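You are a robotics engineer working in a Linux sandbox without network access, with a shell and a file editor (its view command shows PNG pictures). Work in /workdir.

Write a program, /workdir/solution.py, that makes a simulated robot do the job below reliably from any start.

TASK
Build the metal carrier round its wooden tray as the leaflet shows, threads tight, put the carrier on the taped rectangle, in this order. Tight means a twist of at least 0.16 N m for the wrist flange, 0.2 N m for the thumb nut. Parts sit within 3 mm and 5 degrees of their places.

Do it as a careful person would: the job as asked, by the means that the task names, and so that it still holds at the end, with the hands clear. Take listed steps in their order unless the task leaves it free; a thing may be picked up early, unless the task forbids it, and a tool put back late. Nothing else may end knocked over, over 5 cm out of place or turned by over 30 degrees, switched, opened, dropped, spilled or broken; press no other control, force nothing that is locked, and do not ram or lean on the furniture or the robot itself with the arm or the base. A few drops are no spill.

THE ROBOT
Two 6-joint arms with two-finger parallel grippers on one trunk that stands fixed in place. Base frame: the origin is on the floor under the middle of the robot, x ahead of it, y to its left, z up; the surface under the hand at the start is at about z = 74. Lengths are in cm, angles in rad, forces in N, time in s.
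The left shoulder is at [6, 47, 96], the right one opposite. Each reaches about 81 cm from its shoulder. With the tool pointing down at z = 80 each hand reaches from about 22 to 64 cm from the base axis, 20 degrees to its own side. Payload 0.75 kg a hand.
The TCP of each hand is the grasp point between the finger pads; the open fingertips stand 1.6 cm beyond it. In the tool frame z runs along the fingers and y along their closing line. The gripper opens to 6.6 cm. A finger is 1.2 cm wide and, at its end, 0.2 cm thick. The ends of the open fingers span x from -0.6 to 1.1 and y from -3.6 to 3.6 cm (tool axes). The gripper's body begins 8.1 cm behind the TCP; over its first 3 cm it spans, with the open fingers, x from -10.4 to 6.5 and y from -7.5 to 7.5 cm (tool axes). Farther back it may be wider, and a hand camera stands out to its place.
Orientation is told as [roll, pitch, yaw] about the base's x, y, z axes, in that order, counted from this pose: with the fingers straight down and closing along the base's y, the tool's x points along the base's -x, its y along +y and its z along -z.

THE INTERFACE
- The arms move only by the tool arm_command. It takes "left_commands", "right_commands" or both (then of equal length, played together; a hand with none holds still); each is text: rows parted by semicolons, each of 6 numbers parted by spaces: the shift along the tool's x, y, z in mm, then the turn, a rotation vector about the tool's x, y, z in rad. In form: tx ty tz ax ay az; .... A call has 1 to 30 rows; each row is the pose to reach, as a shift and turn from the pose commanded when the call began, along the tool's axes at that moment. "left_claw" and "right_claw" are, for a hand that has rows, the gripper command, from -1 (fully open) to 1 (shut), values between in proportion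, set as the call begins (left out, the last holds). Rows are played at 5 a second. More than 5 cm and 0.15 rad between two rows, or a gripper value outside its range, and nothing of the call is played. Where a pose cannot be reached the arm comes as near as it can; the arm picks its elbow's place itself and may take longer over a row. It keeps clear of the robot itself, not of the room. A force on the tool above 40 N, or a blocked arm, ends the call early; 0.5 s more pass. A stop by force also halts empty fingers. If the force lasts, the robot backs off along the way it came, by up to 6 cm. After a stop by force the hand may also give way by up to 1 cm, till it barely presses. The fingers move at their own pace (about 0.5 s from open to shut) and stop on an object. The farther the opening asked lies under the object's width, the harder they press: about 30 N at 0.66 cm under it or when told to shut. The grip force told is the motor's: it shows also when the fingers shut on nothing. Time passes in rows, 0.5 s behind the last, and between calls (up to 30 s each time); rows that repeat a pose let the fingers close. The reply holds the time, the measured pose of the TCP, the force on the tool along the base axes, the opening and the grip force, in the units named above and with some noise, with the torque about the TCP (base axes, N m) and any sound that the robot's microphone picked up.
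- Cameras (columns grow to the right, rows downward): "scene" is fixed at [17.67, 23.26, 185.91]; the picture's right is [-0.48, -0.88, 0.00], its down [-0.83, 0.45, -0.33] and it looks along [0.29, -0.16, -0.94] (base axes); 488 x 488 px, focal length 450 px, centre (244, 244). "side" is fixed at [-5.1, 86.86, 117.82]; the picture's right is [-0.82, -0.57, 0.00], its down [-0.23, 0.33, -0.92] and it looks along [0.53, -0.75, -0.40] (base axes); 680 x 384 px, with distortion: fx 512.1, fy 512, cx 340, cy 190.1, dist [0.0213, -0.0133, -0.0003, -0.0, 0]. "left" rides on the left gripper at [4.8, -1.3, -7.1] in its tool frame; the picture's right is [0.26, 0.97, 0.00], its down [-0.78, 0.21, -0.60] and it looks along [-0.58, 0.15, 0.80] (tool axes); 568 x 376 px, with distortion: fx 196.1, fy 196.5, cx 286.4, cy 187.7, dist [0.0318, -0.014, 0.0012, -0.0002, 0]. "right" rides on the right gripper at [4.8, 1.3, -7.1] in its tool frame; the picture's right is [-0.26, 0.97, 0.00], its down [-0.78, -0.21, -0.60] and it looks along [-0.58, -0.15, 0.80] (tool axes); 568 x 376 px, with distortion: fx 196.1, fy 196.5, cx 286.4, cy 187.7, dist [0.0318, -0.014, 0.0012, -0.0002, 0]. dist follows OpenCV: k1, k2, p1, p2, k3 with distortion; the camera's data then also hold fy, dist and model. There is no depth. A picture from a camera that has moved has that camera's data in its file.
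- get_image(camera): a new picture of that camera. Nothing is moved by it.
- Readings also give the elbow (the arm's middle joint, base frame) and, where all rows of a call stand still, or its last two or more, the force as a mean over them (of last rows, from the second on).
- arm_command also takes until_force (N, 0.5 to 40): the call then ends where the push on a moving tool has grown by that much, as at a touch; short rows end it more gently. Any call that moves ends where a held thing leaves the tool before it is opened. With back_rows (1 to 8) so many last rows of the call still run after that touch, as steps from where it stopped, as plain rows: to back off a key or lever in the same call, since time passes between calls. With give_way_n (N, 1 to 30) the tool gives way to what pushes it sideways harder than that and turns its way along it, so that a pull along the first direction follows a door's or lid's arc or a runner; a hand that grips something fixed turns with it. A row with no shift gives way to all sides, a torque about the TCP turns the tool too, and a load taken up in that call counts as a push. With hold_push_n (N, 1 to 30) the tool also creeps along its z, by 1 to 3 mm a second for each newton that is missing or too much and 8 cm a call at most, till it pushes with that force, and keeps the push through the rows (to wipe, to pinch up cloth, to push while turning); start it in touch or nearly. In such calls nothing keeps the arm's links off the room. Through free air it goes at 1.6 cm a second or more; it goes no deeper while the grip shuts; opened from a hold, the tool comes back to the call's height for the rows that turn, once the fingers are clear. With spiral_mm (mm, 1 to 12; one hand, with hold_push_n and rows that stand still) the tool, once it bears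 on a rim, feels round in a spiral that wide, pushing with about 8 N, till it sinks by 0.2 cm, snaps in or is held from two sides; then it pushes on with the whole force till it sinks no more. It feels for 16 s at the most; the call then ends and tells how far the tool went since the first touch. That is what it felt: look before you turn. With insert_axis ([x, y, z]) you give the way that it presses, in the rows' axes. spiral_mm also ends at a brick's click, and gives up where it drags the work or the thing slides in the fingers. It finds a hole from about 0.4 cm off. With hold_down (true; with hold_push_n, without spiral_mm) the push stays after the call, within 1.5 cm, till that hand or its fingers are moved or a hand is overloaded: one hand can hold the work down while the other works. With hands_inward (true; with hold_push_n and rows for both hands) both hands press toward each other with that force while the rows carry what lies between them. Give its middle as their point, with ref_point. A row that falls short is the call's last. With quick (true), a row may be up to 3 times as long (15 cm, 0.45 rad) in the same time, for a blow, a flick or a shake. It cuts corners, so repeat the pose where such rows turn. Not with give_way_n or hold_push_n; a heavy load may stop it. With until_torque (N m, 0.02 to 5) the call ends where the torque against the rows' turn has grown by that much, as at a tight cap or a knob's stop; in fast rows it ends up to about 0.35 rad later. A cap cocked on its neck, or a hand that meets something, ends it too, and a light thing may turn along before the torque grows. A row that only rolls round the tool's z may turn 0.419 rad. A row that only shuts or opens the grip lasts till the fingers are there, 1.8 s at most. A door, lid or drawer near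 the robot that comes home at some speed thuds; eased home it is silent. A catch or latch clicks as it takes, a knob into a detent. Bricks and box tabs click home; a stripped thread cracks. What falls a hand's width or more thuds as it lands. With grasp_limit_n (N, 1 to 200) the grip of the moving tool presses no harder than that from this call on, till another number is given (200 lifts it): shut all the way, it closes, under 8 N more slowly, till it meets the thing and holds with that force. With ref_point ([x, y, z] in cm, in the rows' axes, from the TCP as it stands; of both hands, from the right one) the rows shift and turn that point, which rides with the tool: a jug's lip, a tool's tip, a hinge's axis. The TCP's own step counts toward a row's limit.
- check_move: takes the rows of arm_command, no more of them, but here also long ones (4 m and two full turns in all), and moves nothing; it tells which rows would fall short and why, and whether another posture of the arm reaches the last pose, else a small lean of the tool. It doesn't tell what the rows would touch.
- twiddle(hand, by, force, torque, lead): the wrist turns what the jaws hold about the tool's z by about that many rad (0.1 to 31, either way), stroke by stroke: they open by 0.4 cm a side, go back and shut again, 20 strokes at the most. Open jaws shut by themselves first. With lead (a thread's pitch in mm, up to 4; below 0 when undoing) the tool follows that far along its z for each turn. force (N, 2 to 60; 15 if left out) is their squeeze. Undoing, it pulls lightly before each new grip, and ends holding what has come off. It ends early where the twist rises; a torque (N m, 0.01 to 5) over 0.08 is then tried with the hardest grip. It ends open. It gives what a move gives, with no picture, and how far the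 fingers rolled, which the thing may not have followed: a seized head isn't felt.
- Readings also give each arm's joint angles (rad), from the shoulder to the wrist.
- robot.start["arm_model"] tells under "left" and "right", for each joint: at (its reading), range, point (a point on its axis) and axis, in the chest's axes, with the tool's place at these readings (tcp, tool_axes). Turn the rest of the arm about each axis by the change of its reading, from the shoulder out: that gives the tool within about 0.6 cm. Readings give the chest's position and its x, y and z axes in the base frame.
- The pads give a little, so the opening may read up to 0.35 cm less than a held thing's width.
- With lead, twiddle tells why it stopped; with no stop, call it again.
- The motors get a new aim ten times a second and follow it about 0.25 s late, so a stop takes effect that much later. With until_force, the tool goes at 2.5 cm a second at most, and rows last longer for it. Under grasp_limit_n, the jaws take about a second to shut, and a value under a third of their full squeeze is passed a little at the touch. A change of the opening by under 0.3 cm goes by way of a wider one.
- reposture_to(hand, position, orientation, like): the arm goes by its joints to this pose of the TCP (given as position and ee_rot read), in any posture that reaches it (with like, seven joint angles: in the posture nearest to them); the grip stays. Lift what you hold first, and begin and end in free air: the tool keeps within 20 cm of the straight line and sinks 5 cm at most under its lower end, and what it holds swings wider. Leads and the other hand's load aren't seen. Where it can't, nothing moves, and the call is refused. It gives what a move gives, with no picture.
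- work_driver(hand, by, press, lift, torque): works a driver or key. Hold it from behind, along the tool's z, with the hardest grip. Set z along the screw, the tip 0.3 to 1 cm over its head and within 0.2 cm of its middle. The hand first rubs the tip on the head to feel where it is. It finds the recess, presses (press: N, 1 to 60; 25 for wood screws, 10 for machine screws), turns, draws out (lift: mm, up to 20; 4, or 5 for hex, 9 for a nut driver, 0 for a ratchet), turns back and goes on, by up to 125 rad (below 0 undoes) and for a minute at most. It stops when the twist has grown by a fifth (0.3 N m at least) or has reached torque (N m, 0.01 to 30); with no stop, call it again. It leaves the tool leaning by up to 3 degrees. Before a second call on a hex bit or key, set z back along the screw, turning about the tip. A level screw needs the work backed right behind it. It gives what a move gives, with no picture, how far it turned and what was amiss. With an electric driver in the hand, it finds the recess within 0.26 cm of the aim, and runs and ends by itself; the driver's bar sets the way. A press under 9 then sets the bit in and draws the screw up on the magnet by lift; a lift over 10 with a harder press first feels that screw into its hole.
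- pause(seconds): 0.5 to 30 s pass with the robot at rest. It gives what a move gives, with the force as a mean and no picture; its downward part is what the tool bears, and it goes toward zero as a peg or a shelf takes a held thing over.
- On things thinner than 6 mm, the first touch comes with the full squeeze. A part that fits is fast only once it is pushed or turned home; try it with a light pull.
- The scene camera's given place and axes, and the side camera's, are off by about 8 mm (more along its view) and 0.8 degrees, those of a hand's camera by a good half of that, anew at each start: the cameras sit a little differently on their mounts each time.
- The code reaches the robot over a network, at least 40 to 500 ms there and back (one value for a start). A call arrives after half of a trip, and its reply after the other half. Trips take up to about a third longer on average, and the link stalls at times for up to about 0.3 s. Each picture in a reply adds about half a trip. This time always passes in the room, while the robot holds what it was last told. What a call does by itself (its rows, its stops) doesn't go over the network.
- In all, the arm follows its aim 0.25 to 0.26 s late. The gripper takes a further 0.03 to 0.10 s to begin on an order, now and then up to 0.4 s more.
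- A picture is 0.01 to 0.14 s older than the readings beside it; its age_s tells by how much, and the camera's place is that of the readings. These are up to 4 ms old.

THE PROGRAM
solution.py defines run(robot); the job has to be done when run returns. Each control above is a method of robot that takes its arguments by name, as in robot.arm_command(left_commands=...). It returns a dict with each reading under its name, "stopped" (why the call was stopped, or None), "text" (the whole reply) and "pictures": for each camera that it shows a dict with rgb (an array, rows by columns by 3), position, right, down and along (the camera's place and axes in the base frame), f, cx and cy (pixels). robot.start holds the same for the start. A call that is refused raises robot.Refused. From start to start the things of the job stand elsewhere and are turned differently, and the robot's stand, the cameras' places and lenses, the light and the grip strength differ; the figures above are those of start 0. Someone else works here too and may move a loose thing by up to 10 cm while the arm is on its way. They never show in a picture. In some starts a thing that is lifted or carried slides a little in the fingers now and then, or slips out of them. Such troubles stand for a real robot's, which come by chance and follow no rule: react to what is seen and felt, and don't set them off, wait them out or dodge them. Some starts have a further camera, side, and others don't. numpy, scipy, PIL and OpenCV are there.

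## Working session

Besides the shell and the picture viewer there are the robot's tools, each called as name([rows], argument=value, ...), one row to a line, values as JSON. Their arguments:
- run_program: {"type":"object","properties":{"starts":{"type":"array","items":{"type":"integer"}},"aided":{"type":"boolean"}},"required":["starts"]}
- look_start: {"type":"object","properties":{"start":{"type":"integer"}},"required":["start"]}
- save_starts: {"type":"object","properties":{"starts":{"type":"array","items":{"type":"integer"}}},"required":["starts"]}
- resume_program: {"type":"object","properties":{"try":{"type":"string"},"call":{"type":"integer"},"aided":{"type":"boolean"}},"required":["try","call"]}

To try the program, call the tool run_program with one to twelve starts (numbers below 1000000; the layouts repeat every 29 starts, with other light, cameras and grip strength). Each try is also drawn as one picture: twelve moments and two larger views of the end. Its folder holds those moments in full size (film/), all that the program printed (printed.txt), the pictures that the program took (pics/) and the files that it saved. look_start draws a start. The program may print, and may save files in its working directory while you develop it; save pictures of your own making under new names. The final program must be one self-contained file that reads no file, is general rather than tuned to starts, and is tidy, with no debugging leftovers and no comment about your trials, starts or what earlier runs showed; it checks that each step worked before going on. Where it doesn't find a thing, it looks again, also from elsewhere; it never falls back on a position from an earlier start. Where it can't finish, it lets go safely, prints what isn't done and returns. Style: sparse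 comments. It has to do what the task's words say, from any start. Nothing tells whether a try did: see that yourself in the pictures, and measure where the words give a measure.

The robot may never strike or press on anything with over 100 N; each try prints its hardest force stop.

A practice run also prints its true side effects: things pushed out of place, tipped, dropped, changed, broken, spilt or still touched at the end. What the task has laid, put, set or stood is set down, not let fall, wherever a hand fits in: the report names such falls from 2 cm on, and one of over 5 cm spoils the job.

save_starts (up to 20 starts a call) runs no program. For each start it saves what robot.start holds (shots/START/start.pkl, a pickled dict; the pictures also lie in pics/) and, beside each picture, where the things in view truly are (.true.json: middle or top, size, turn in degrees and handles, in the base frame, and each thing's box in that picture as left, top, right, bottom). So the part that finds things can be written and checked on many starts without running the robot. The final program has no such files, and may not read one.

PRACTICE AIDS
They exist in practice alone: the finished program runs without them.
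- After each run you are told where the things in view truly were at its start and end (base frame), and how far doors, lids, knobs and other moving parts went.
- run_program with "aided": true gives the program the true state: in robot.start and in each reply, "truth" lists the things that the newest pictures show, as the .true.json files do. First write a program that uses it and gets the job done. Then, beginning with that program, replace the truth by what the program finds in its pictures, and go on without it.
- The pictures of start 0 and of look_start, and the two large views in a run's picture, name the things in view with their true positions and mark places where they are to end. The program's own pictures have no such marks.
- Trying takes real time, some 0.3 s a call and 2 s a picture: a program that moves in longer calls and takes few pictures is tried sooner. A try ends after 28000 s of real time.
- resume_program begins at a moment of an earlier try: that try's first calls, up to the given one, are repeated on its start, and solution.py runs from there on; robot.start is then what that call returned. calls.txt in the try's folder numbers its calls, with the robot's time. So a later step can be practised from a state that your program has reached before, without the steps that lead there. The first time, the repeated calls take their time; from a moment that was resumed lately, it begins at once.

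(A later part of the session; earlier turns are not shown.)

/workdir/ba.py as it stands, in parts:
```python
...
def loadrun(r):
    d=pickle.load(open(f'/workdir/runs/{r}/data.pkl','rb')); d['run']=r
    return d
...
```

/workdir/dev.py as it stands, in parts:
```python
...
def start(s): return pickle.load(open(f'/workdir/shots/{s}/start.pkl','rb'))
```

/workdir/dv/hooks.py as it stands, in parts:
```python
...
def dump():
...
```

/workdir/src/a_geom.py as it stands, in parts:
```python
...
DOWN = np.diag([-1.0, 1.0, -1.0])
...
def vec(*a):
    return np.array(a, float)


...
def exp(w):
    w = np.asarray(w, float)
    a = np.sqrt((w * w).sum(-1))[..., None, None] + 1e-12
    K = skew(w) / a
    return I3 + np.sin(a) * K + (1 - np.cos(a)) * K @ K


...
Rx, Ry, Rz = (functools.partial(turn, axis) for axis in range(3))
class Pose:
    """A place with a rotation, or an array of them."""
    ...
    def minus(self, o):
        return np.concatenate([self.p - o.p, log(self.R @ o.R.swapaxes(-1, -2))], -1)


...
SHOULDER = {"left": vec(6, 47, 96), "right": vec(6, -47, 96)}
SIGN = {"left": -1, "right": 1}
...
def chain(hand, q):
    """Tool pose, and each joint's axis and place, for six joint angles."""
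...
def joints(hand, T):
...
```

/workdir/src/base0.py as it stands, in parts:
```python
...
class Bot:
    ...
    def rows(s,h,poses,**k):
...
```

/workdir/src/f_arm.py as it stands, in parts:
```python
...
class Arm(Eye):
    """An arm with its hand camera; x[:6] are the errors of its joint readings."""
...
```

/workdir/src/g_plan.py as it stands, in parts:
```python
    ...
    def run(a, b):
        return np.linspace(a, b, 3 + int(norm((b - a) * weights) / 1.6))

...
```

```bash
cd /workdir; for s in 7 12; do echo == $s; awk '/grip /{p=1} p' runs/007_start$s/log.txt | grep -v "fit pic" | cut -c1-210; done
```

```text
== 7
[19 39s p8] grip [180.  30.   0. -90.] 1.316167503418154
[28 54s p11] gripped True w 1.10 f 25.9 pose (46.97 -5.90 73.99 y-7.9 t0.2) truth ([47.7, -7.2, 82.9], -8.0, 0)
[30 57s p12] pull True w 0.95 f 26.0 pose (43.96 -5.58 73.98 y-7.8 t0.1) truth ([44.6, -6.8, 82.9], -8.0, 0)
[30 57s p12]    pull True force [ 5.5 11.2 -3.9] lag [ 0.065 -0.133 -0.21  -0.008 -0.002 -0.002] slip [-0.127  0.085  0.167  0.008  0.004  0.004]
[32 60s p13] push True w 0.89 f 25.8 pose (46.69 -5.89 74.00 y-8.1 t0.1) truth ([47.4, -7.2, 82.9], -8.0, 0)
[32 60s p13]    push True force [ -5.7 -11.6   2.4] lag [-0.164  0.024 -0.194 -0.002  0.004 -0.002] slip [-0.094  0.004  0.252  0.003 -0.002 -0.001]
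[34 64s p14] side True w 0.88 f 26.2 pose (46.46 -8.28 74.02 y-6.2 t0.0) truth ([47.1, -9.6, 82.9], -6.0, 0)
[34 64s p14]    side True force [ 3.5 13.2 -5.9] lag [-0.12   0.139 -0.208 -0.007 -0.003  0.016] slip [-0.061  0.271  0.185  0.007  0.006  0.015]
[36 68s p15] back True w 0.88 f 26.1 pose (46.64 -6.29 73.99 y-9.4 t0.1) truth ([47.3, -7.6, 82.9], -10.0, 0)
[36 68s p15]    back True force [-2.6 -8.3  0.8] lag [-0.154 -0.084 -0.23  -0.002  0.003 -0.016] slip [-0.119 -0.11   0.255  0.003 -0.001 -0.011]
[38 73s p16] turn True w 0.89 f 26.0 pose (46.88 -6.71 74.00 y6.7 t0.1) truth ([47.8, -7.9, 82.9], 6.0, 0)
[38 73s p16]    turn True force [ 4.6 11.2 -8. ] lag [-0.007 -0.215 -0.248  0.003  0.005 -0.026] slip [-0.141 -0.257  0.31  -0.002 -0.003 -0.018]
[40 78s p17] unturn True w 0.88 f 25.8 pose (46.71 -5.49 74.00 y-5.9 t0.0) truth ([47.5, -6.8, 82.9], -6.0, 0)
[40 78s p17]    unturn True force [ -4.2 -12.3   0.6] lag [-0.156 -0.072 -0.244 -0.009  0.     0.017] slip [-0.174  0.286  0.241  0.01   0.003  0.018]
[42 81s p18] lift1 True w 0.88 f 26.1 pose (46.54 -5.44 74.34 y-7.6 t1.3) truth ([47.4, -7.0, 83.3], -7.0, 1)
[44 84s p19] lift2 True w 0.88 f 25.6 pose (46.22 -5.79 75.12 y-6.0 t4.4) truth ([47.7, -7.1, 84.0], -6.0, 5)
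[50 96s p19] weigh carrier [-4.8   -9.2    1.2   -4.737  3.716] [ 5.3   12.1   -8.8   34.832 -1.03 ] mean [ 0.25   1.45  -3.8   15.048  1.343]
[60 114s p20] weigh empty [-4.4   -9.4    3.    -7.552 -0.21 ] [ 0.6    2.3   -6.3   31.414 -2.242] mean [-1.9   -3.55  -1.65  11.931 -1.226]
[61 114s p21] released True w 2.96 f 0.1 pose (46.58 -5.77 73.99 y-7.0 t0.1) truth ([47.4, -7.0, 82.9], -7.0, 0)
[75 140s p27] tray 17 0.0010765265587851821
[82 150s p30] round True w 1.45 f 0.1 pose (39.64 18.61 74.00 y98.1 t0.2) truth ([38.9, 18.9, 75.1], -81.0, 0)
[84 152s p31] shut True w 0.35 f 25.9 pose (39.65 18.64 74.02 y97.9 t0.4) truth ([38.9, 19.0, 75.1], -81.0, 0)
[84 152s p31]   inhand [-0.007  0.164 -0.064 -0.008  0.003  0.004]
[86 155s p32] lifted True w 0.35 f 26.2 pose (39.49 19.02 75.93 y97.6 t1.1) truth ([38.8, 19.4, 77.0], -81.0, 1)
[86 155s p32]   inhand [-0.004  0.136  0.037  0.005 -0.002  0.002]
[92 166s p32] weigh tray [ 0.9    0.3    3.9    8.097 -1.053] [ 0.6   -1.4   -8.4   38.647  8.799] mean [ 0.75  -0.55  -2.25  23.372  3.873]
[93 166s p33] weighed True w 0.35 f 25.7 pose (39.38 19.19 76.78 y98.0 t1.6) truth ([38.7, 19.6, 77.9], -81.0, 2)
[93 166s p33]   inhand [ 0.004  0.135  0.089  0.01  -0.002  0.001]
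[96 171s p34] down True w 0.35 f 26.4 pose (39.71 18.95 74.01 y98.4 t0.4) truth ([39.0, 19.3, 75.1], -81.0, 0)
[104 186s p34] weigh empty [-4.1    4.6    2.9    5.798  8.86 ] [-0.2    0.6   -5.3   35.43  12.196] mean [-2.15   2.6   -1.2   20.614 10.528]
[105 186s p35] left True w 1.44 f 0.1 pose (39.70 18.92 74.00 y98.5 t0.1) truth ([39.0, 19.3, 75.1], -81.0, 0)
[105 186s p35] cartridge 2 0.0011462038134934151
[114 197s p38] round True w 2.93 f 0.5 pose (40.16 39.05 75.47 y-95.9 t0.2) truth ([39.1, 39.4, 75.4], -2.0, 91)
[116 199s p39] shut True w 1.77 f 26.3 pose (40.11 39.03 75.47 y-95.9 t0.6) truth ([39.1, 39.5, 75.4], -2.0, 91)
[116 199s p39]   inhand [-0.01   0.06  -0.001  0.     0.007  0.   ]
[118 202s p40] lifted True w 1.77 f 25.9 pose (39.97 39.00 77.88 y-95.9 t0.9) truth ([39.0, 39.5, 77.8], -3.0, 91)
[118 202s p40]   inhand [-0.04   0.066  0.019  0.     0.013 -0.   ]
[124 213s p40] weigh cartridge [ 2.1   -0.9    3.4   -3.655 -7.737] [ 0.6    0.3   -8.5   27.455  3.078] mean [ 1.35 -0.3  -2.55 11.9  -2.33]
[125 213s p41] weighed True w 1.77 f 26.5 pose (40.07 39.02 79.14 y-95.7 t0.4) truth ([39.1, 39.5, 79.1], -3.0, 91)
[125 213s p41]   inhand [-0.042  0.072 -0.002  0.     0.007  0.   ]
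[132 222s p42] down True w 1.77 f 25.8 pose (39.87 39.16 75.43 y-96.3 t0.7) truth ([38.9, 39.6, 75.4], -2.0, 91)
[140 237s p42] weigh empty [ 0.3   -1.     3.8   -5.561 -0.808] [-0.7    0.4   -8.    25.65   5.386] mean [-0.2   -0.3   -2.1   10.045  2.289]
[141 237s p43] left True w 2.86 f 0.1 pose (39.87 39.16 75.44 y-96.2 t0.4) truth ([38.9, 39.6, 75.4], -3.0, 91)
[141 237s p43] plate 12 0.21238319035650455
[149 250s p46] round True w 1.97 f 0.0 pose (55.08 30.34 75.13 y-2.1 t0.4) truth ([54.2, 30.9, 82.5], -1.0, 0)
[151 252s p47] shut True w 0.37 f 26.2 pose (55.06 30.46 75.15 y-2.3 t0.7) truth ([54.1, 30.9, 82.5], -1.0, 0)
[151 252s p47]   inhand [ 0.058  0.043 -0.043  0.004 -0.004  0.002]
[153 255s p48] lifted True w 0.37 f 26.2 pose (54.81 30.46 76.87 y-2.6 t0.7) truth ([54.0, 30.9, 84.2], -2.0, 0)
[153 255s p48]   inhand [ 0.092  0.078 -0.102  0.002 -0.007  0.009]
[160 264s p49] down True w 0.36 f 25.9 pose (56.05 30.39 77.05 y-3.4 t1.1) truth ([54.4, 30.9, 84.3], -2.0, 1)
[168 279s p49] weigh empty [ 1.2   -1.2    3.5    2.382 -9.046] [ 0.2   -0.3   -5.6   35.162  3.605] mean [ 0.7   -0.75  -1.05  18.772 -2.72 ]
[169 279s p50] left True w 1.97 f 0.1 pose (54.78 30.33 75.10 y-2.2 t2.6) truth ([59.0, 30.8, 82.5], -1.0, 0)
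[169 279s p50] real 306 cpu 19
[169 279s p50] left x [ 1.85 -0.06 -0.41 -2.79 -2.6   1.8 ] [ 0.37 -0.2  -0.35] [-0.01  0.42 -0.13] sag [ -0. -20.  -4.  18.   1.  -5.] stick [ 4. 19.  4.  4.  3.  5.]
[169 279s p50] right x [-1.96 -0.66  0.35  3.88  1.38  1.85] [-0.48  0.12  0.54] [-0.25 -0.25 -0.21] sag [ 5. -7. -3. -2.  1.  4.] stick [ 2. 17.  3.  3.  7.  3.]
== 12
[13 29s p6] grip [ 0. 30.  0. 90.] 1.3893468674743166
[23 43s p9] gripped True w 0.94 f 28.1 pose (41.36 -2.85 74.01 y-85.1 t0.0) truth ([40.5, -2.4, 83.0], -85.0, 0)
[25 46s p10] pull True w 0.93 f 28.5 pose (41.28 -5.68 73.99 y-84.9 t0.1) truth ([40.5, -5.2, 82.9], -85.0, 0)
[25 46s p10]    pull True force [10.4  6.5 -6.9] lag [-0.262  0.189 -0.167  0.     0.008  0.002] slip [ 0.022 -0.014  0.13   0.008 -0.001  0.002]
[27 50s p11] push True w 0.93 f 27.7 pose (41.15 -2.93 73.99 y-84.6 t0.1) truth ([40.4, -2.5, 82.9], -85.0, 0)
[27 50s p11]    push True force [-9.5 -6.1  3. ] lag [-0.076 -0.041 -0.164 -0.006  0.004  0.004] slip [-0.007 -0.063  0.214  0.005  0.006  0.005]
[29 53s p12] side True w 0.93 f 28.1 pose (38.71 -3.20 74.00 y-86.7 t0.1) truth ([37.9, -2.7, 82.9], -87.0, 0)
[29 53s p12]    side True force [11.9  5.1 -8.5] lag [-0.017 -0.093 -0.171 -0.001  0.011 -0.015] slip [ 0.032  0.216  0.16   0.011  0.    -0.013]
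[31 57s p13] back True w 0.92 f 28.5 pose (40.64 -2.81 73.99 y-83.2 t0.1) truth ([39.9, -2.4, 82.9], -83.0, 0)
[31 57s p13]    back True force [-11.9  -4.4   1.4] lag [-0.272  0.143 -0.208 -0.005 -0.001  0.017] slip [ 0.025 -0.236  0.252 -0.001  0.005  0.017]
[33 62s p14] turn True w 0.88 f 27.9 pose (40.37 -2.79 74.00 y-99.5 t0.0) truth ([39.6, -2.1, 82.9], -99.0, 0)
[33 62s p14]    turn True force [ 9.8  6.3 -9.5] lag [-0.339  0.014 -0.211 -0.009 -0.002  0.023] slip [ 0.032 -0.368  0.307 -0.004  0.009  0.025]
[35 67s p15] unturn True w 0.87 f 28.3 pose (41.66 -2.93 74.01 y-86.3 t0.0) truth ([40.9, -2.4, 82.9], -86.0, 0)
[35 67s p15]    unturn True force [-10.   -3.6   0.3] lag [ 0.018 -0.006 -0.229 -0.002  0.011 -0.009] slip [ 0.088  0.209  0.23   0.011  0.    -0.013]
[37 70s p16] lift1 True w 0.88 f 27.5 pose (41.61 -3.20 74.66 y-86.2 t2.5) truth ([40.8, -2.3, 83.5], -86.0, 3)
[39 73s p17] lift2 True w 0.88 f 28.1 pose (41.36 -3.61 75.35 y-86.4 t5.4) truth ([40.6, -2.2, 84.2], -86.0, 6)
[45 86s p17] weigh carrier [-1.4   -2.3    2.4   -5.775 -5.138] [  2.5     2.5   -11.     34.26    7.298] mean [ 0.55   0.1   -4.3   14.242  1.08 ]
[55 105s p18] weigh empty [  1.3     0.4     4.1   -12.209  -2.765] [ 0.9    1.6   -7.6   28.089  3.919] mean [ 1.1    1.    -1.75   7.94   0.577]
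[56 105s p19] released True w 3.04 f 0.0 pose (41.41 -2.63 74.00 y-85.3 t0.0) truth ([40.6, -2.1, 82.9], -85.0, 0)
[70 131s p25] tray 7 0.0013167755258937537
[79 144s p28] round True w 1.43 f 0.5 pose (34.30 24.70 74.01 y92.9 t0.0) truth ([35.1, 25.0, 75.1], -87.0, 0)
[81 146s p29] shut True w 0.80 f 27.7 pose (34.54 24.72 74.01 y92.8 t0.4) truth ([35.3, 25.0, 75.1], -87.0, 0)
[81 146s p29]   inhand [-0.146  0.172 -0.006  0.002 -0.004  0.003]
[83 149s p30] lifted True w 0.32 f 27.8 pose (34.33 24.94 76.43 y93.7 t1.5) truth ([35.1, 25.1, 77.4], -87.0, 0)
[83 149s p30]   inhand [-0.018  0.021  0.006 -0.02  -0.017 -0.015]
[89 162s p30] weigh tray [ 1.    -2.2    2.9   -9.304 -4.678] [ 1.6   -0.3   -8.7   30.86   4.842] mean [ 1.3   -1.25  -2.9   10.778  0.082]
[90 162s p31] weighed True w 0.32 f 28.0 pose (34.41 25.12 77.55 y93.9 t1.9) truth ([35.1, 25.2, 78.5], -87.0, 0)
[90 162s p31]   inhand [ 0.027  0.04   0.019 -0.026 -0.021 -0.02 ]
[93 167s p32] down True w 0.33 f 28.2 pose (34.48 25.11 74.09 y93.8 t1.8) truth ([35.2, 25.1, 75.1], -87.0, 0)
[101 183s p32] weigh empty [ -0.1     0.2     5.2   -11.349  -4.066] [ 0.8    0.1   -8.9   27.581  3.002] mean [ 0.35   0.15  -1.85   8.116 -0.532]
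[102 183s p33] left True w 1.47 f 0.1 pose (34.39 25.04 74.02 y92.9 t0.0) truth ([35.2, 25.1, 75.1], -87.0, 0)
[102 183s p33] cartridge 2 0.20789993120598407
[111 195s p36] round True w 2.90 f 0.0 pose (34.41 41.62 75.52 y-90.6 t0.3) truth ([35.1, 41.6, 75.4], 2.0, 91)
[113 197s p37] shut True w 1.75 f 27.7 pose (34.48 41.97 75.66 y-90.4 t1.5) truth ([35.2, 41.7, 75.4], 2.0, 91)
[113 197s p37]   inhand [ 0.204  0.039 -0.13   0.001 -0.032 -0.003]
[115 200s p38] lifted True w 1.75 f 27.8 pose (34.56 42.10 78.22 y-90.4 t1.0) truth ([35.3, 41.8, 77.9], 3.0, 91)
[115 200s p38]   inhand [ 0.211  0.03  -0.191  0.001 -0.026 -0.004]
[121 212s p38] weigh cartridge [  1.4     0.      4.5   -13.489  -5.77 ] [ 0.8   -0.5   -8.7   18.728  4.263] mean [ 1.1   -0.25  -2.1    2.62  -0.753]
[122 212s p39] weighed True w 1.75 f 27.5 pose (34.80 42.29 79.55 y-91.1 t0.7) truth ([35.6, 42.0, 79.2], 2.0, 91)
[122 212s p39]   inhand [ 0.205  0.032 -0.183  0.001 -0.019 -0.004]
[127 220s p40] down True w 1.75 f 28.3 pose (34.42 42.15 75.69 y-90.6 t0.2) truth ([35.2, 41.8, 75.4], 2.0, 91)
[135 235s p40] weigh empty [ -0.4     0.      5.4   -12.811  -7.628] [-0.5    0.6   -7.4   14.903  4.569] mean [-0.45   0.3   -1.     1.046 -1.53 ]
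[136 235s p41] left True w 2.86 f 0.0 pose (34.40 41.81 75.54 y-90.6 t0.5) truth ([35.2, 41.8, 75.4], 2.0, 91)
[136 235s p41] plate 12 0.0010758533050937906
[146 252s p44] round True w 1.95 f 0.1 pose (54.34 29.97 75.09 y30.8 t0.6) truth ([55.0, 30.0, 82.5], 31.0, 0)
[148 255s p45] shut True w 0.35 f 28.1 pose (54.46 29.85 75.18 y30.9 t0.4) truth ([55.2, 30.0, 82.5], 31.0, 1)
[148 255s p45]   inhand [ 0.009  0.076 -0.062 -0.008  0.004 -0.   ]
[150 258s p46] lifted True w 0.35 f 28.0 pose (54.47 29.90 77.32 y31.0 t0.5) truth ([55.3, 30.1, 84.5], 31.0, 1)
[150 258s p46]   inhand [ 0.022  0.126 -0.153 -0.012  0.     0.005]
[156 265s p47] down True w 0.36 f 28.1 pose (54.98 29.61 76.57 y30.9 t2.6) truth ([55.7, 30.1, 84.3], 31.0, 1)
[164 281s p47] weigh empty [  2.4    -0.3     4.9    -6.188 -12.631] [ 1.6   -1.8   -6.    33.381 -0.539] mean [ 2.    -1.05  -0.55  13.596 -6.585]
[165 281s p48] left True w 1.97 f 0.2 pose (54.50 30.06 75.07 y31.0 t1.7) truth ([59.4, 32.6, 82.5], 31.0, 0)
[165 281s p48] real 312 cpu 17
[165 281s p48] left x [-0.76 -0.4  -0.04  2.66  2.68  1.98] [0.3  0.12 0.35] [-0.67 -0.35  0.02] sag [  0. -11.   1.  -7.  -3.   4.] stick [ 2. 20.  6.  3.  4.  4.]
[165 281s p48] right x [ 1.77  0.13  0.21 -3.99  0.29 -0.77] [ 0.48 -0.18 -0.17] [ 0.04 -0.08  0.16] sag [ 3. -5. -1. -7. -1.  2.] stick [ 2. 19.  6.  5.  3.  5.]
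```

```bash
cd /workdir; cat > an1.py <<'EOF'
from ba import *
def seq(run,hand):
    d=loadrun(run); out=[]; aim=None; s=int(run.split('start')[1]); st=start(s)
    def told(r):
        roll,pitch,yaw=r[hand+'_ee_rot']; return Pose(r[hand+'_position'],Rz(yaw)@Ry(pitch)@Rx(roll)@DOWN)
    aim=told(st); q=joints(hand,aim)
    for n,(k,a,r) in enumerate(d['calls']):
        if k=='get_image': continue
        q1=joints(hand,told(r)); rows=None
        if hand+'_commands' in a:
            X=np.array([[float(x) for x in row.split()] for row in a[hand+'_commands'].split(';')]); P=aim@Pose(X[:,:3]/10,exp(X[:,3:])); rows=joints(hand,P); a0=joints(hand,aim); aim=P[-1]
            out.append(dict(n=n+1,q0=q,q1=q1,a0=a0,a1=rows[-1],rows=rows,t=r['time'],raw=np.array(r[hand+'_joint angles']),f=r[hand+'_force'],claw=a.get(hand+'_claw')))
        elif k=='pause': out.append(dict(n=n+1,q0=q,q1=q1,a0=joints(hand,aim),a1=joints(hand,aim),rows=np.zeros((0,6)),t=r['time'],raw=None,f=r[hand+'_force'],claw=None))
        q=q1
    return out
if __name__=='__main__':
    for c in seq(sys.argv[1],sys.argv[2]):
        if int(sys.argv[3])<=c['n']<=int(sys.argv[4]):
            f=lambda v:' '.join('%6.1f'%x for x in v*1000)
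            print('%3d r%2d aim-q0 %s | moved %s | aim-q1 %s'%(c['n'],len(c['rows']),f(c['a1']-c['q0']),f(c['q1']-c['q0']),f(c['a1']-c['q1'])),np.round(c['f']))
EOF
python an1.py 007_start7 left 142 168; python an1.py 007_start12 left 138 158
```

```text
142 r 3 aim-q0    2.3  -13.3    4.9   23.7    0.8  -16.4 | moved   -1.5   -0.7   -0.8    4.1    1.2   -4.5 | aim-q1    3.8  -12.6    5.7   19.7   -0.4  -11.8 [ 3. -0. -1.]
143 r28 aim-q0   41.8  271.1 -977.4   37.5  712.2 3233.5 | moved   48.5  270.3 -967.1   17.6  708.0 3238.9 | aim-q1   -6.7    0.8  -10.3   19.9    4.2   -5.4 [-18.   5.  -4.]
145 r 5 aim-q0   -9.5    6.6   70.0   11.4  -86.2   -0.1 | moved   -6.9    8.4   61.2   -2.3  -78.2   -3.2 | aim-q1   -2.6   -1.8    8.7   13.7   -8.0    3.1 [ 5. -1.  5.]
147 r 4 aim-q0    4.4   11.8   50.0   12.3  -67.0    7.8 | moved    2.1    9.3   50.8   -0.6  -65.5   11.3 | aim-q1    2.3    2.5   -0.8   12.9   -1.5   -3.5 [ 4. -1.  4.]
148 r 1 aim-q0   -6.6    3.4  -17.0   11.5    8.5  -16.1 | moved   -4.0    3.0   -8.9   -0.0    9.4  -10.6 | aim-q1   -2.6    0.4   -8.1   11.5   -0.9   -5.4 [-16.   2.  -1.]
150 r 5 aim-q0   -2.8  -12.5   -3.3   17.0   -0.1   -9.0 | moved   -1.5    1.5   -2.9    1.0    1.2    0.3 | aim-q1   -1.4  -14.0   -0.4   16.0   -1.3   -9.3 [ 4. -2.  0.]
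152 r 8 aim-q0   -1.4  -49.1  -54.8   16.0   71.8   -9.2 | moved    0.6   -4.7  -48.1   -1.8   67.4    1.8 | aim-q1   -2.0  -44.4   -6.7   17.8    4.4  -11.1 [ -2.   1. -10.]
154 r 4 aim-q0   -2.0  -40.6   15.6   17.8  -16.4  -15.2 | moved   -0.4   -2.4    1.9    2.5   -4.9   -8.1 | aim-q1   -1.5  -38.2   13.7   15.3  -11.6   -7.1 [12. -3. -1.]
155 r 1 aim-q0   -5.0  -38.2   13.7   10.6  -11.6    1.1 | moved   -0.2   -0.7   12.3   -3.8  -12.1    5.1 | aim-q1   -4.9  -37.5    1.3   14.4    0.5   -4.0 [18. -4. -1.]
156 r 1 aim-q0   -5.7  -42.9  -10.7   23.9    8.6  -12.5 | moved   -1.4   -0.9   -4.3    2.6    8.9   -1.7 | aim-q1   -4.3  -42.0   -6.4   21.3   -0.2  -10.8 [ 7. -1. -4.]
157 r 1 aim-q0   -0.2  -47.0    4.9   12.4   -8.0   -6.8 | moved   -0.4   -2.4   -1.1    1.7   -1.7   -5.7 | aim-q1    0.2  -44.6    6.0   10.7   -6.3   -1.2 [20. -4. -1.]
158 r 1 aim-q0   -0.2  -48.3    7.7    9.3   -7.4    2.3 | moved    0.5  -10.3   11.5   -5.8  -10.3    0.6 | aim-q1   -0.8  -38.0   -3.8   15.2    2.9    1.6 [19. -4. -0.]
159 r12 aim-q0   -0.7   18.8   30.2   24.9  -49.8    3.9 | moved   -1.6   -2.5    8.1    2.7  -37.0    7.3 | aim-q1    0.9   21.3   22.1   22.2  -12.8   -3.4 [10. -1. 22.]
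161 r 3 aim-q0   -2.9  -21.7   -1.9   16.5   -0.3   -9.6 | moved   -1.3   12.9   -0.8    3.1    3.7   -2.6 | aim-q1   -1.6  -34.6   -1.2   13.4   -4.0   -7.0 [-5.  1. -6.]
162 r 5 aim-q0    6.1  -50.8  -33.9   10.8   59.9   -5.4 | moved    5.4  -17.4  -17.4   -3.3   47.7   -3.0 | aim-q1    0.7  -33.4  -16.5   14.1   12.2   -2.4 [ 1.  1. -7.]
163 r 4 aim-q0   -0.2  -54.1  -63.9   17.7   74.8   -5.4 | moved    1.2  -19.2  -53.1   -1.5   72.4    2.0 | aim-q1   -1.5  -35.0  -10.8   19.2    2.4   -7.3 [-2.  0. -6.]
164 r 9 aim-q0   -5.4    9.5   26.7   23.3  -40.0  -12.1 | moved   -3.0   10.9   16.9    8.2  -32.1   -7.7 | aim-q1   -2.4   -1.4    9.8   15.1   -7.9   -4.4 [ 4. -2.  4.]
165 r 0 aim-q0   -2.4   -1.4    9.8   15.1   -7.9   -4.4 | moved    0.5    1.0    0.7    0.3   -0.8    2.4 | aim-q1   -2.9   -2.4    9.1   14.8   -7.0   -6.7 [ 1. -1.  4.]
166 r 2 aim-q0    4.9    5.7   35.8    6.6  -41.9    2.7 | moved    2.7    8.8   23.3   -4.7  -31.2   -0.1 | aim-q1    2.2   -3.1   12.5   11.3  -10.6    2.8 [ 4. -0.  4.]
167 r 9 aim-q0   -5.6  -49.1  -22.5   11.3   30.8    2.8 | moved    0.1  -13.3  -16.9   -4.9   30.8    7.5 | aim-q1   -5.7  -35.8   -5.6   16.2   -0.1   -4.7 [-1.  0. -6.]
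168 r 0 aim-q0   -5.7  -35.8   -5.6   16.2   -0.1   -4.7 | moved   -0.9   -0.6   -2.1    1.6    0.3    1.0 | aim-q1   -4.9  -35.2   -3.5   14.6   -0.3   -5.6 [ 0. -0. -6.]
138 r30 aim-q0  137.6  334.3 -1051.6  -25.4  736.9 3856.1 | moved  132.8  318.3 -1038.0  -21.1  735.5 3851.0 | aim-q1    4.8   16.0  -13.6   -4.3    1.4    5.1 [-15.   6.  -3.]
140 r 5 aim-q0    7.5   43.8   40.0  -18.4  -73.7  -12.4 | moved    6.6   34.7   24.9  -12.1  -58.6   -9.5 | aim-q1    0.9    9.1   15.1   -6.4  -15.0   -3.0 [ 3. -1.  4.]
142 r 2 aim-q0   -1.7  -30.8   21.6    4.0  -25.0   -4.9 | moved   -0.0    0.1   15.8    6.6  -18.6   -7.7 | aim-q1   -1.7  -31.0    5.8   -2.5   -6.4    2.8 [17. -6. -1.]
143 r 1 aim-q0   -4.5  -35.7  -11.6   -1.2    8.7   12.1 | moved   -3.9   -3.0   -5.4    3.5    8.0    6.8 | aim-q1   -0.6  -32.7   -6.2   -4.8    0.7    5.3 [-1. -0. -7.]
144 r 8 aim-q0    4.8   24.6   45.1  -13.6  -69.0   -3.6 | moved    1.7   15.9   39.6   -7.7  -65.1   -4.6 | aim-q1    3.1    8.6    5.4   -6.0   -3.9    1.0 [ 4. -1.  4.]
145 r 2 aim-q0    0.5  -31.9   -9.6    3.0    8.1    4.7 | moved    0.6   -0.4   -7.8    5.4   13.2    1.2 | aim-q1   -0.1  -31.5   -1.8   -2.5   -5.0    3.5 [ 5. -2. -6.]
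147 r 5 aim-q0   -1.7   -3.7  -12.2   -3.1    3.0    2.1 | moved   -1.2   -0.3   -1.6    3.2    0.3   -4.2 | aim-q1   -0.4   -3.4  -10.6   -6.3    2.7    6.4 [-10.   2.   1.]
149 r 9 aim-q0   -0.4  -47.5  -62.3   -9.2   75.8    9.3 | moved   -0.3  -11.4  -52.6   -1.4   70.8    7.6 | aim-q1   -0.1  -36.1   -9.7   -7.8    5.0    1.8 [ 1. -0. -9.]
151 r 2 aim-q0   -0.1  -31.7   11.9   -4.8  -15.8   -4.8 | moved   -0.2    0.1    3.2   -0.0  -10.6   -4.7 | aim-q1    0.1  -31.8    8.7   -4.8   -5.2   -0.1 [16. -6. -1.]
152 r 1 aim-q0    0.5  -31.8    8.7   -1.7    1.4   -0.1 | moved    0.1   -0.2    0.8   -0.0   -0.5    0.1 | aim-q1    0.4  -31.5    7.9   -1.7    1.9   -0.2 [15. -4. -1.]
153 r 1 aim-q0    0.5  -32.0    1.5   -1.0    3.1   -1.0 | moved    0.5   -2.1    2.4    3.7    0.4   -0.5 | aim-q1   -0.0  -29.9   -0.9   -4.7    2.7   -0.6 [11. -4. -5.]
154 r 2 aim-q0    0.5   10.7   -6.0  -11.6    3.7   -1.1 | moved   -0.7    2.7   -1.5   -1.4    3.1   -0.5 | aim-q1    1.2    8.0   -4.5  -10.2    0.7   -0.6 [-14.   4.  -3.]
155 r 8 aim-q0    0.3   26.9   43.5  -10.8  -63.5    3.4 | moved   -2.9   -4.9   22.4   -6.0  -49.4   -0.7 | aim-q1    3.2   31.8   21.2   -4.8  -14.1    4.1 [ 7. -1. 22.]
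157 r 3 aim-q0   -0.6   -3.9  -10.4   -4.7    2.4    2.6 | moved    0.7   15.6  -11.2    3.9    9.0   -0.9 | aim-q1   -1.3  -19.4    0.8   -8.7   -6.6    3.5 [ 4. -2. -2.]
158 r 5 aim-q0    4.6  -47.2  -25.5   -2.5   54.8    8.6 | moved    2.1  -15.2  -20.1    4.3   51.8    3.5 | aim-q1    2.5  -32.0   -5.5   -6.8    3.0    5.1 [ 0.  1. -8.]
```

```bash
cd /workdir; cat > an2.py <<'EOF'
from an1 import *
from scipy.optimize import least_squares
RUNS=R6+['007_start%d'%s for s in (7,8,12,27)]
allr=[]
for run in RUNS:
  for hand in SHOULDER:
    S=[c for c in seq(run,hand) if len(c['rows'])]
    st=start(int(run.split('start')[1])); p0=vec(*st[hand+'_position'])
    if run[:3]=='007' and hand=='right': S=S[:8]
    A=np.array([c['a1'] for c in S]); Q=np.array([c['q1'] for c in S]); M=Q-np.array([c['q0'] for c in S])
    last=np.array([c['rows'][-1]-np.r_[[c['a0']],c['rows']][max(0,len(c['rows'])-3)] for c in S])
    ok=(np.abs(M)>.008)&(np.sign(M)==np.sign(last))&(np.abs(last)>.004); ok[np.array([abs(c['f'][2])>15 for c in S])]=False
    T=chain(hand,A)[0]
    def res(x,full=False):
        E=Pose(p0+x[:3],exp(x[3:6]))@Pose(-p0); r=joints(hand,E@T)-Q-np.sign(M)*x[6:12]; r[:,1]-=x[12]; r[:,2]-=x[13]
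        return r if full else np.r_[r[ok]*1000,x[:3]/.5,x[3:6]/.02,x[12:]/.01]
    f=least_squares(res,np.r_[np.zeros(6),Arm.STICK,0,0],loss='soft_l1',f_scale=3); r=res(f.x,True)
    print(run,hand[0],len(S),'E',np.round(f.x[:3],2),np.round(f.x[3:6]*1000),'rot0',np.round(np.array(st[hand+'_ee_rot'])*1000),'stick',np.round(f.x[6:12]*1000,1),'sag',np.round(f.x[12:]*1000,1),'sd',np.round([1000*r[ok[:,j],j].std() for j in range(6)],1))
    for i,c in enumerate(S): allr.append((hand,Q[i],r[i],ok[i],M[i],len(c['rows']),last[i]))
pickle.dump(allr,open('v/res.pkl','wb'))
X=[]
for hand,q,r,ok,M,n,last in allr:
    if ok.all():
        a=chain(hand,q+r)[0]; b=chain(hand,q)[0]; d=a.minus(b); az=Rz(SIGN[hand]*q[0]); X.append(np.r_[d[:3]@az*10,d[3:]@az*1000,r*1000])
X=np.array(X); print(len(X)); print('cart sd',X.std(0)); print(np.round(np.corrcoef(X[:,:6].T),1)); print(np.round(np.corrcoef(X[:,6:].T),1))
EOF
python an2.py
```

```text
006_start0 l 65 E [ 0.04 -0.03  0.69] [-14. -15.  -1.] rot0 [ 7. 10.  0.] stick [ 2.2 18.1  7.2  4.1  3.8  2.6] sag [-19.9 -11.1] sd [1.6 7.2 3.4 4.  3.3 4.3]
006_start0 r 23 E [0.04 0.05 0.99] [ 18. -10.   1.] rot0 [-12.   7.   0.] stick [ 2.6 16.6  7.6  3.1  5.6  5.3] sag [-20.   -5.6] sd [1.8 6.4 3.1 3.5 2.1 3.3]
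006_start4 l 63 E [ 0.02 -0.03  0.5 ] [ -9. -13.   0.] rot0 [7. 9. 0.] stick [ 2.9 18.1  7.7  3.6  4.3  3.6] sag [-22.6  -5.8] sd [1.8 5.4 6.6 5.2 5.1 5.6]
006_start4 r 34 E [0.13 0.08 1.08] [ 20. -11.  -3.] rot0 [-14.   7.   2.] stick [ 2.2 14.7  6.1  3.3  4.4  2.9] sag [-18.7  -5.7] sd [2.2 7.3 4.5 3.9 4.3 4.7]
006_start6 l 53 E [-0.01  0.06  1.01] [-20. -13.  -1.] rot0 [14.  9.  0.] stick [ 2.2 16.5  9.3  3.3  2.7  4.2] sag [-20.8  -5.8] sd [2.  8.1 2.9 4.  3.4 4. ]
006_start6 r 38 E [-0.1  -0.04  0.59] [ 10. -12.  -1.] rot0 [-7. 10.  0.] stick [ 3.  13.7  8.   3.2  4.3  1.7] sag [-16.   -4.9] sd [2.3 3.9 4.2 3.4 4.9 4.9]
006_start28 l 75 E [0.09 0.1  0.57] [ 14. -13.  -1.] rot0 [-28.  25.   2.] stick [ 2.7 15.7  6.1  3.4  3.9  3.6] sag [-20.   -5.2] sd [2.3 8.4 4.4 3.3 2.9 4.2]
006_start28 r 30 E [0.06 0.06 0.97] [ 18. -12.  -0.] rot0 [-12.   7.   1.] stick [ 2.6 15.2  7.2  4.1  3.5  4.4] sag [-18.4  -7.8] sd [2.7 6.9 3.6 3.  3.7 5.2]
007_start7 l 70 E [-0.02 -0.04  0.61] [ 12. -15.   2.] rot0 [-25.  26.   0.] stick [ 2.2 16.   8.4  2.5  4.7  2.1] sag [-18.5  -9.1] sd [2.1 5.  4.  2.2 3.8 3.5]
007_start7 r 8 E [-0.09 -0.07  0.73] [16. -9. -2.] rot0 [-11.   7.   2.] stick [ 3.  12.5  9.4  6.5  4.1  6.1] sag [-18.4  -3.8] sd [0.8 6.2 1.6 2.  3.3 3.3]
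007_start8 l 59 E [-0.09  0.07  0.95] [-16. -13.   2.] rot0 [10.  5.  0.] stick [ 2.8 16.9  6.8  3.6  3.2  2.3] sag [-22.5  -1.3] sd [3.3 4.2 2.7 2.2 3.3 4. ]
007_start8 r 8 E [-0.09 -0.09  0.76] [17. -7. -1.] rot0 [-10.   5.   2.] stick [ 3.  20.6 10.6  4.6  2.9  4.1] sag [-16.2  -8.9] sd [2.3 8.2 3.5 0.3 2.8 2. ]
007_start12 l 69 E [0.04 0.04 0.8 ] [-12. -16.   2.] rot0 [7. 9. 0.] stick [ 2.9 18.9  7.2  2.5  4.7  1.6] sag [-24.3  -2.9] sd [1.6 4.7 3.8 1.4 4.3 3.3]
007_start12 r 8 E [ 0.02 -0.05  0.85] [ 16. -16.  -2.] rot0 [-7.  9.  2.] stick [ 1.7 21.3  9.4  5.4  1.   4.2] sag [-25.7  -4.8] sd [1.3 6.6 3.  0.6 1.7 2.3]
007_start27 l 78 E [-0.01 -0.03  0.95] [-17. -12.   0.] rot0 [11.  5.  0.] stick [ 3.6 17.4  5.4  2.3  4.8  4.2] sag [-19.7  -5.4] sd [4.8 6.4 4.  3.  4.3 5.7]
007_start27 r 8 E [ 0.07 -0.    0.87] [ 15. -15.  -2.] rot0 [-7.  9.  3.] stick [2.4 5.9 6.2 2.3 5.7 2.6] sag [-10.6  -7.1] sd [1.9 3.8 3.5 2.2 1.8 3.4]
157
cart sd [0.973 0.764 2.179 2.649 6.425 2.845 1.869 5.734 3.906 3.828 3.516 4.194]
[[ 1.   0.   0.4 -0.  -0.4 -0.1]
 [ 0.   1.   0.1  0.3 -0.1 -0. ]
 [ 0.4  0.1  1.   0.1 -0.9 -0.1]
 [-0.   0.3  0.1  1.  -0.1 -0.3]
 [-0.4 -0.1 -0.9 -0.1  1.   0.1]
 [-0.1 -0.  -0.1 -0.3  0.1  1. ]]
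[[ 1.   0.1 -0.1 -0.3  0.2  0.5]
 [ 0.1  1.  -0.3 -0.   0.3  0.1]
 [-0.1 -0.3  1.  -0.  -0.6 -0. ]
 [-0.3 -0.  -0.   1.  -0.  -0.6]
 [ 0.2  0.3 -0.6 -0.   1.   0. ]
 [ 0.5  0.1 -0.  -0.6  0.   1. ]]
```

```bash
cd /workdir; cat > an3.py <<'EOF'
from an1 import *
from scipy.optimize import least_squares
RUNS=R6+['007_start%d'%s for s in (7,8,12,27)]
Dt=[]
for run in RUNS:
  for hand in SHOULDER:
    S=[c for c in seq(run,hand) if len(c['rows'])]
    st=start(int(run.split('start')[1])); p0=vec(*st[hand+'_position'])
    if run[:3]=='007' and hand=='right': continue
    A=np.array([c['a1'] for c in S]); Q=np.array([c['q1'] for c in S]); M=Q-np.array([c['q0'] for c in S])
    last=np.array([c['rows'][-1]-np.r_[[c['a0']],c['rows']][max(0,len(c['rows'])-3)] for c in S])
    vel=np.array([c['rows'][-1]-np.r_[[c['a0']],c['rows']][-2] for c in S])
    ok=(np.abs(M)>.005)&(np.sign(M)==np.sign(last))&(np.abs(last)>.004); ok[np.array([abs(c['f'][2])>15 for c in S])]=False
    t,ax,pt=chain(hand,Q); az=Rz(SIGN[hand]*Q[:,0])[:,:,0]
    rad=lambda p:np.sum((p-SHOULDER[hand])*az,1)
    Dt.append(dict(hand=hand,p0=p0,T=chain(hand,A)[0],Q=Q,s=np.sign(M),ok=ok,re=rad(pt[:,2]),rw=rad(pt[:,3]),rt=rad(t.p),vel=vel,M=M,last=last,q0=joints(hand,Pose(p0,(lambda r:Rz(r[2])@Ry(r[1])@Rx(r[0])@DOWN)(st[hand+'_ee_rot'])))))
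def res(x,full=False):
    out=[]
    for k,d in enumerate(Dt):
        e=x[24+6*k:30+6*k]; E=Pose(d['p0']+e[:3],exp(e[3:]))@Pose(-d['p0']); r=(joints(d['hand'],E@d['T'])-d['Q'])*1000
        s=d['s']; g2=(x[6]*d['re']+d['rw']+x[7]*(d['rt']-d['rw']))/40; g3=(d['rw']-d['re']+x[8]*(d['rt']-d['rw']))/25; g5=(d['rt']-d['rw'])/10
        r-=s*x[:6]+x[18]*d['vel']*1000
        r[:,1]-=x[9]*g2+x[10]*g2*s[:,1]+x[15]; r[:,2]-=x[11]*g3+x[12]*g3*s[:,2]+x[16]; r[:,4]-=x[13]*g5+x[14]*np.abs(g5)*s[:,4]
        out.append(r if full else np.r_[r[d['ok']],e[:3]/1,e[3:]/.03])
    return out if full else np.r_[np.concatenate(out),x[15:17]/5,x[6:9]]
x0=np.r_[2.6,8,5,3,4,3,.5,.3,.3,-20,8,-6,2,0,0,np.zeros(9),np.zeros(6*len(Dt))]
f=least_squares(res,x0,loss='soft_l1',f_scale=4,x_scale='jac'); x=f.x
print('stick',x[:6],'g2',x[6:8],'g3',x[8],'q2',x[9:11],x[15],'q3',x[11:13],x[16],'q5',x[13:15],'vel',x[18])
R=res(x,True)
for k,(d,r) in enumerate(zip(Dt,R)):
    e=x[24+6*k:30+6*k]; E=Pose(d['p0']+e[:3],exp(e[3:]))@Pose(-d['p0']); a0=joints(d['hand'],E@chain(d['hand'],d['q0'])[0])
    o=d['ok']; s=d['s']
    print(d['hand'][0],'sd',np.round([r[o[:,j],j].std() for j in range(6)],1),'dstick',np.round([(r*s)[o[:,j],j].mean() for j in range(6)],1),'dsag2 %.1f'%r[o[:,1],1].mean(),'aim0-q0',np.round((a0-d['q0'])*1000))
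r=np.vstack(R); o=np.vstack([d['ok'] for d in Dt]); s=np.vstack([d['s'] for d in Dt]); M=np.vstack([d['M'] for d in Dt])
for lo,hi in ((.005,.012),(.012,.03),(.03,.1),(.1,.3),(.3,9)):
    m=o&(np.abs(M)>lo)&(np.abs(M)<hi); print(lo,[ '%.1f+-%.1f(%d)'%((r*s)[m[:,j],j].mean(),r[m[:,j],j].std(),m[:,j].sum()) for j in range(6)])
EOF
python an3.py
```

```text
stick [2.422 8.71  4.517 2.961 4.285 2.788] g2 [0.635 0.367] g3 -0.3169077928436963 q2 [-16.061   6.99 ] 0.6035765164859067 q3 [-2.617  2.274] -3.048286028110857 q5 [-1.641 -1.869] vel 0.03590600797637588
l sd [1.5 2.7 3.6 4.  3.  4.3] dstick [-0.2 -0.1 -0.6  0.6  0.3 -0.5] dsag2 -0.1 aim0-q0 [ -0. -13.  -6.   1.  -1.  -1.]
r sd [1.6 1.6 3.2 3.9 3.  3.6] dstick [0.1 0.3 0.5 0.1 1.9 1.8] dsag2 -0.1 aim0-q0 [ -0. -19.  -3.   1.   0.  -2.]
l sd [1.8 4.3 6.3 5.  4.8 5.4] dstick [ 0.3  1.   0.5  0.1  0.7 -0.4] dsag2 -0.2 aim0-q0 [ -0. -11.  -6.   0.   1.  -1.]
r sd [2.1 3.2 4.7 4.1 4.2 4.6] dstick [-0.1 -1.6 -0.7  0.5  0.6  0. ] dsag2 0.8 aim0-q0 [ -2. -18.  -8.   2.   1.   0.]
l sd [2.  2.8 3.3 3.8 3.2 4.3] dstick [-0.4 -1.1  1.8 -0.1 -0.6  1. ] dsag2 0.2 aim0-q0 [ -1. -20.  -3.   1.  -1.  -2.]
r sd [2.3 1.9 3.8 3.3 4.4 4.9] dstick [ 0.5 -0.1  1.1  0.2  0.1 -1.2] dsag2 0.1 aim0-q0 [  1. -14.  -3.  -0.   1.   1.]
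l sd [2.1 2.4 5.1 3.3 3.  4.3] dstick [-0.2 -0.4 -1.  -0.4 -0.6  0.1] dsag2 0.0 aim0-q0 [ -0. -12.  -5.   1.  -2.  -2.]
r sd [3.1 2.7 3.4 3.2 3.2 5.2] dstick [ 0.1 -0.8 -0.4  0.5 -0.3  1. ] dsag2 0.3 aim0-q0 [ -0. -18.  -4.   1.   0.  -1.]
l sd [1.9 2.7 3.6 2.  3.8 3.3] dstick [-0.  -1.   1.  -0.7  0.5 -1.1] dsag2 0.0 aim0-q0 [ -0. -14.  -3.  -0.  -1.   1.]
l sd [2.4 3.2 2.9 2.5 3.6 4. ] dstick [-0.2  0.9 -0.6  0.  -1.2 -0.9] dsag2 -0.1 aim0-q0 [ -0. -14.  -7.  -0.   2.  -0.]
l sd [1.8 2.7 3.6 1.9 4.2 3.3] dstick [ 0.2  1.5  0.3 -0.5  0.4 -1.2] dsag2 -0.4 aim0-q0 [ -2. -14.  -5.   0.   0.  -1.]
l sd [4.7 2.8 4.2 3.1 4.3 5.2] dstick [ 1.1  0.3 -1.6 -1.4  0.1  0.8] dsag2 0.2 aim0-q0 [ -1. -15.  -9.   1.   3.  -1.]
0.005 ['-0.7+-2.4(18)', '0.9+-3.0(23)', '-0.6+-3.7(61)', '-0.8+-3.1(75)', '-1.5+-3.6(48)', '-0.1+-3.7(68)']
0.012 ['-0.7+-1.1(7)', '-0.5+-2.6(62)', '-0.5+-4.6(34)', '-2.7+-4.0(28)', '0.6+-4.3(31)', '-3.3+-5.2(41)']
0.03 ['-0.1+-1.7(41)', '0.5+-2.6(141)', '-0.7+-4.5(64)', '-1.8+-3.4(24)', '0.3+-3.7(170)', '0.0+-4.0(18)']
0.1 ['0.2+-2.1(87)', '-0.6+-3.4(85)', '0.5+-4.4(80)', '0.3+-4.0(51)', '-0.5+-3.7(99)', '-0.6+-3.5(42)']
0.3 ['0.2+-2.6(98)', '0.0+-3.0(60)', '0.6+-3.9(99)', '1.2+-3.8(130)', '1.0+-4.2(74)', '0.8+-4.8(175)']
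```

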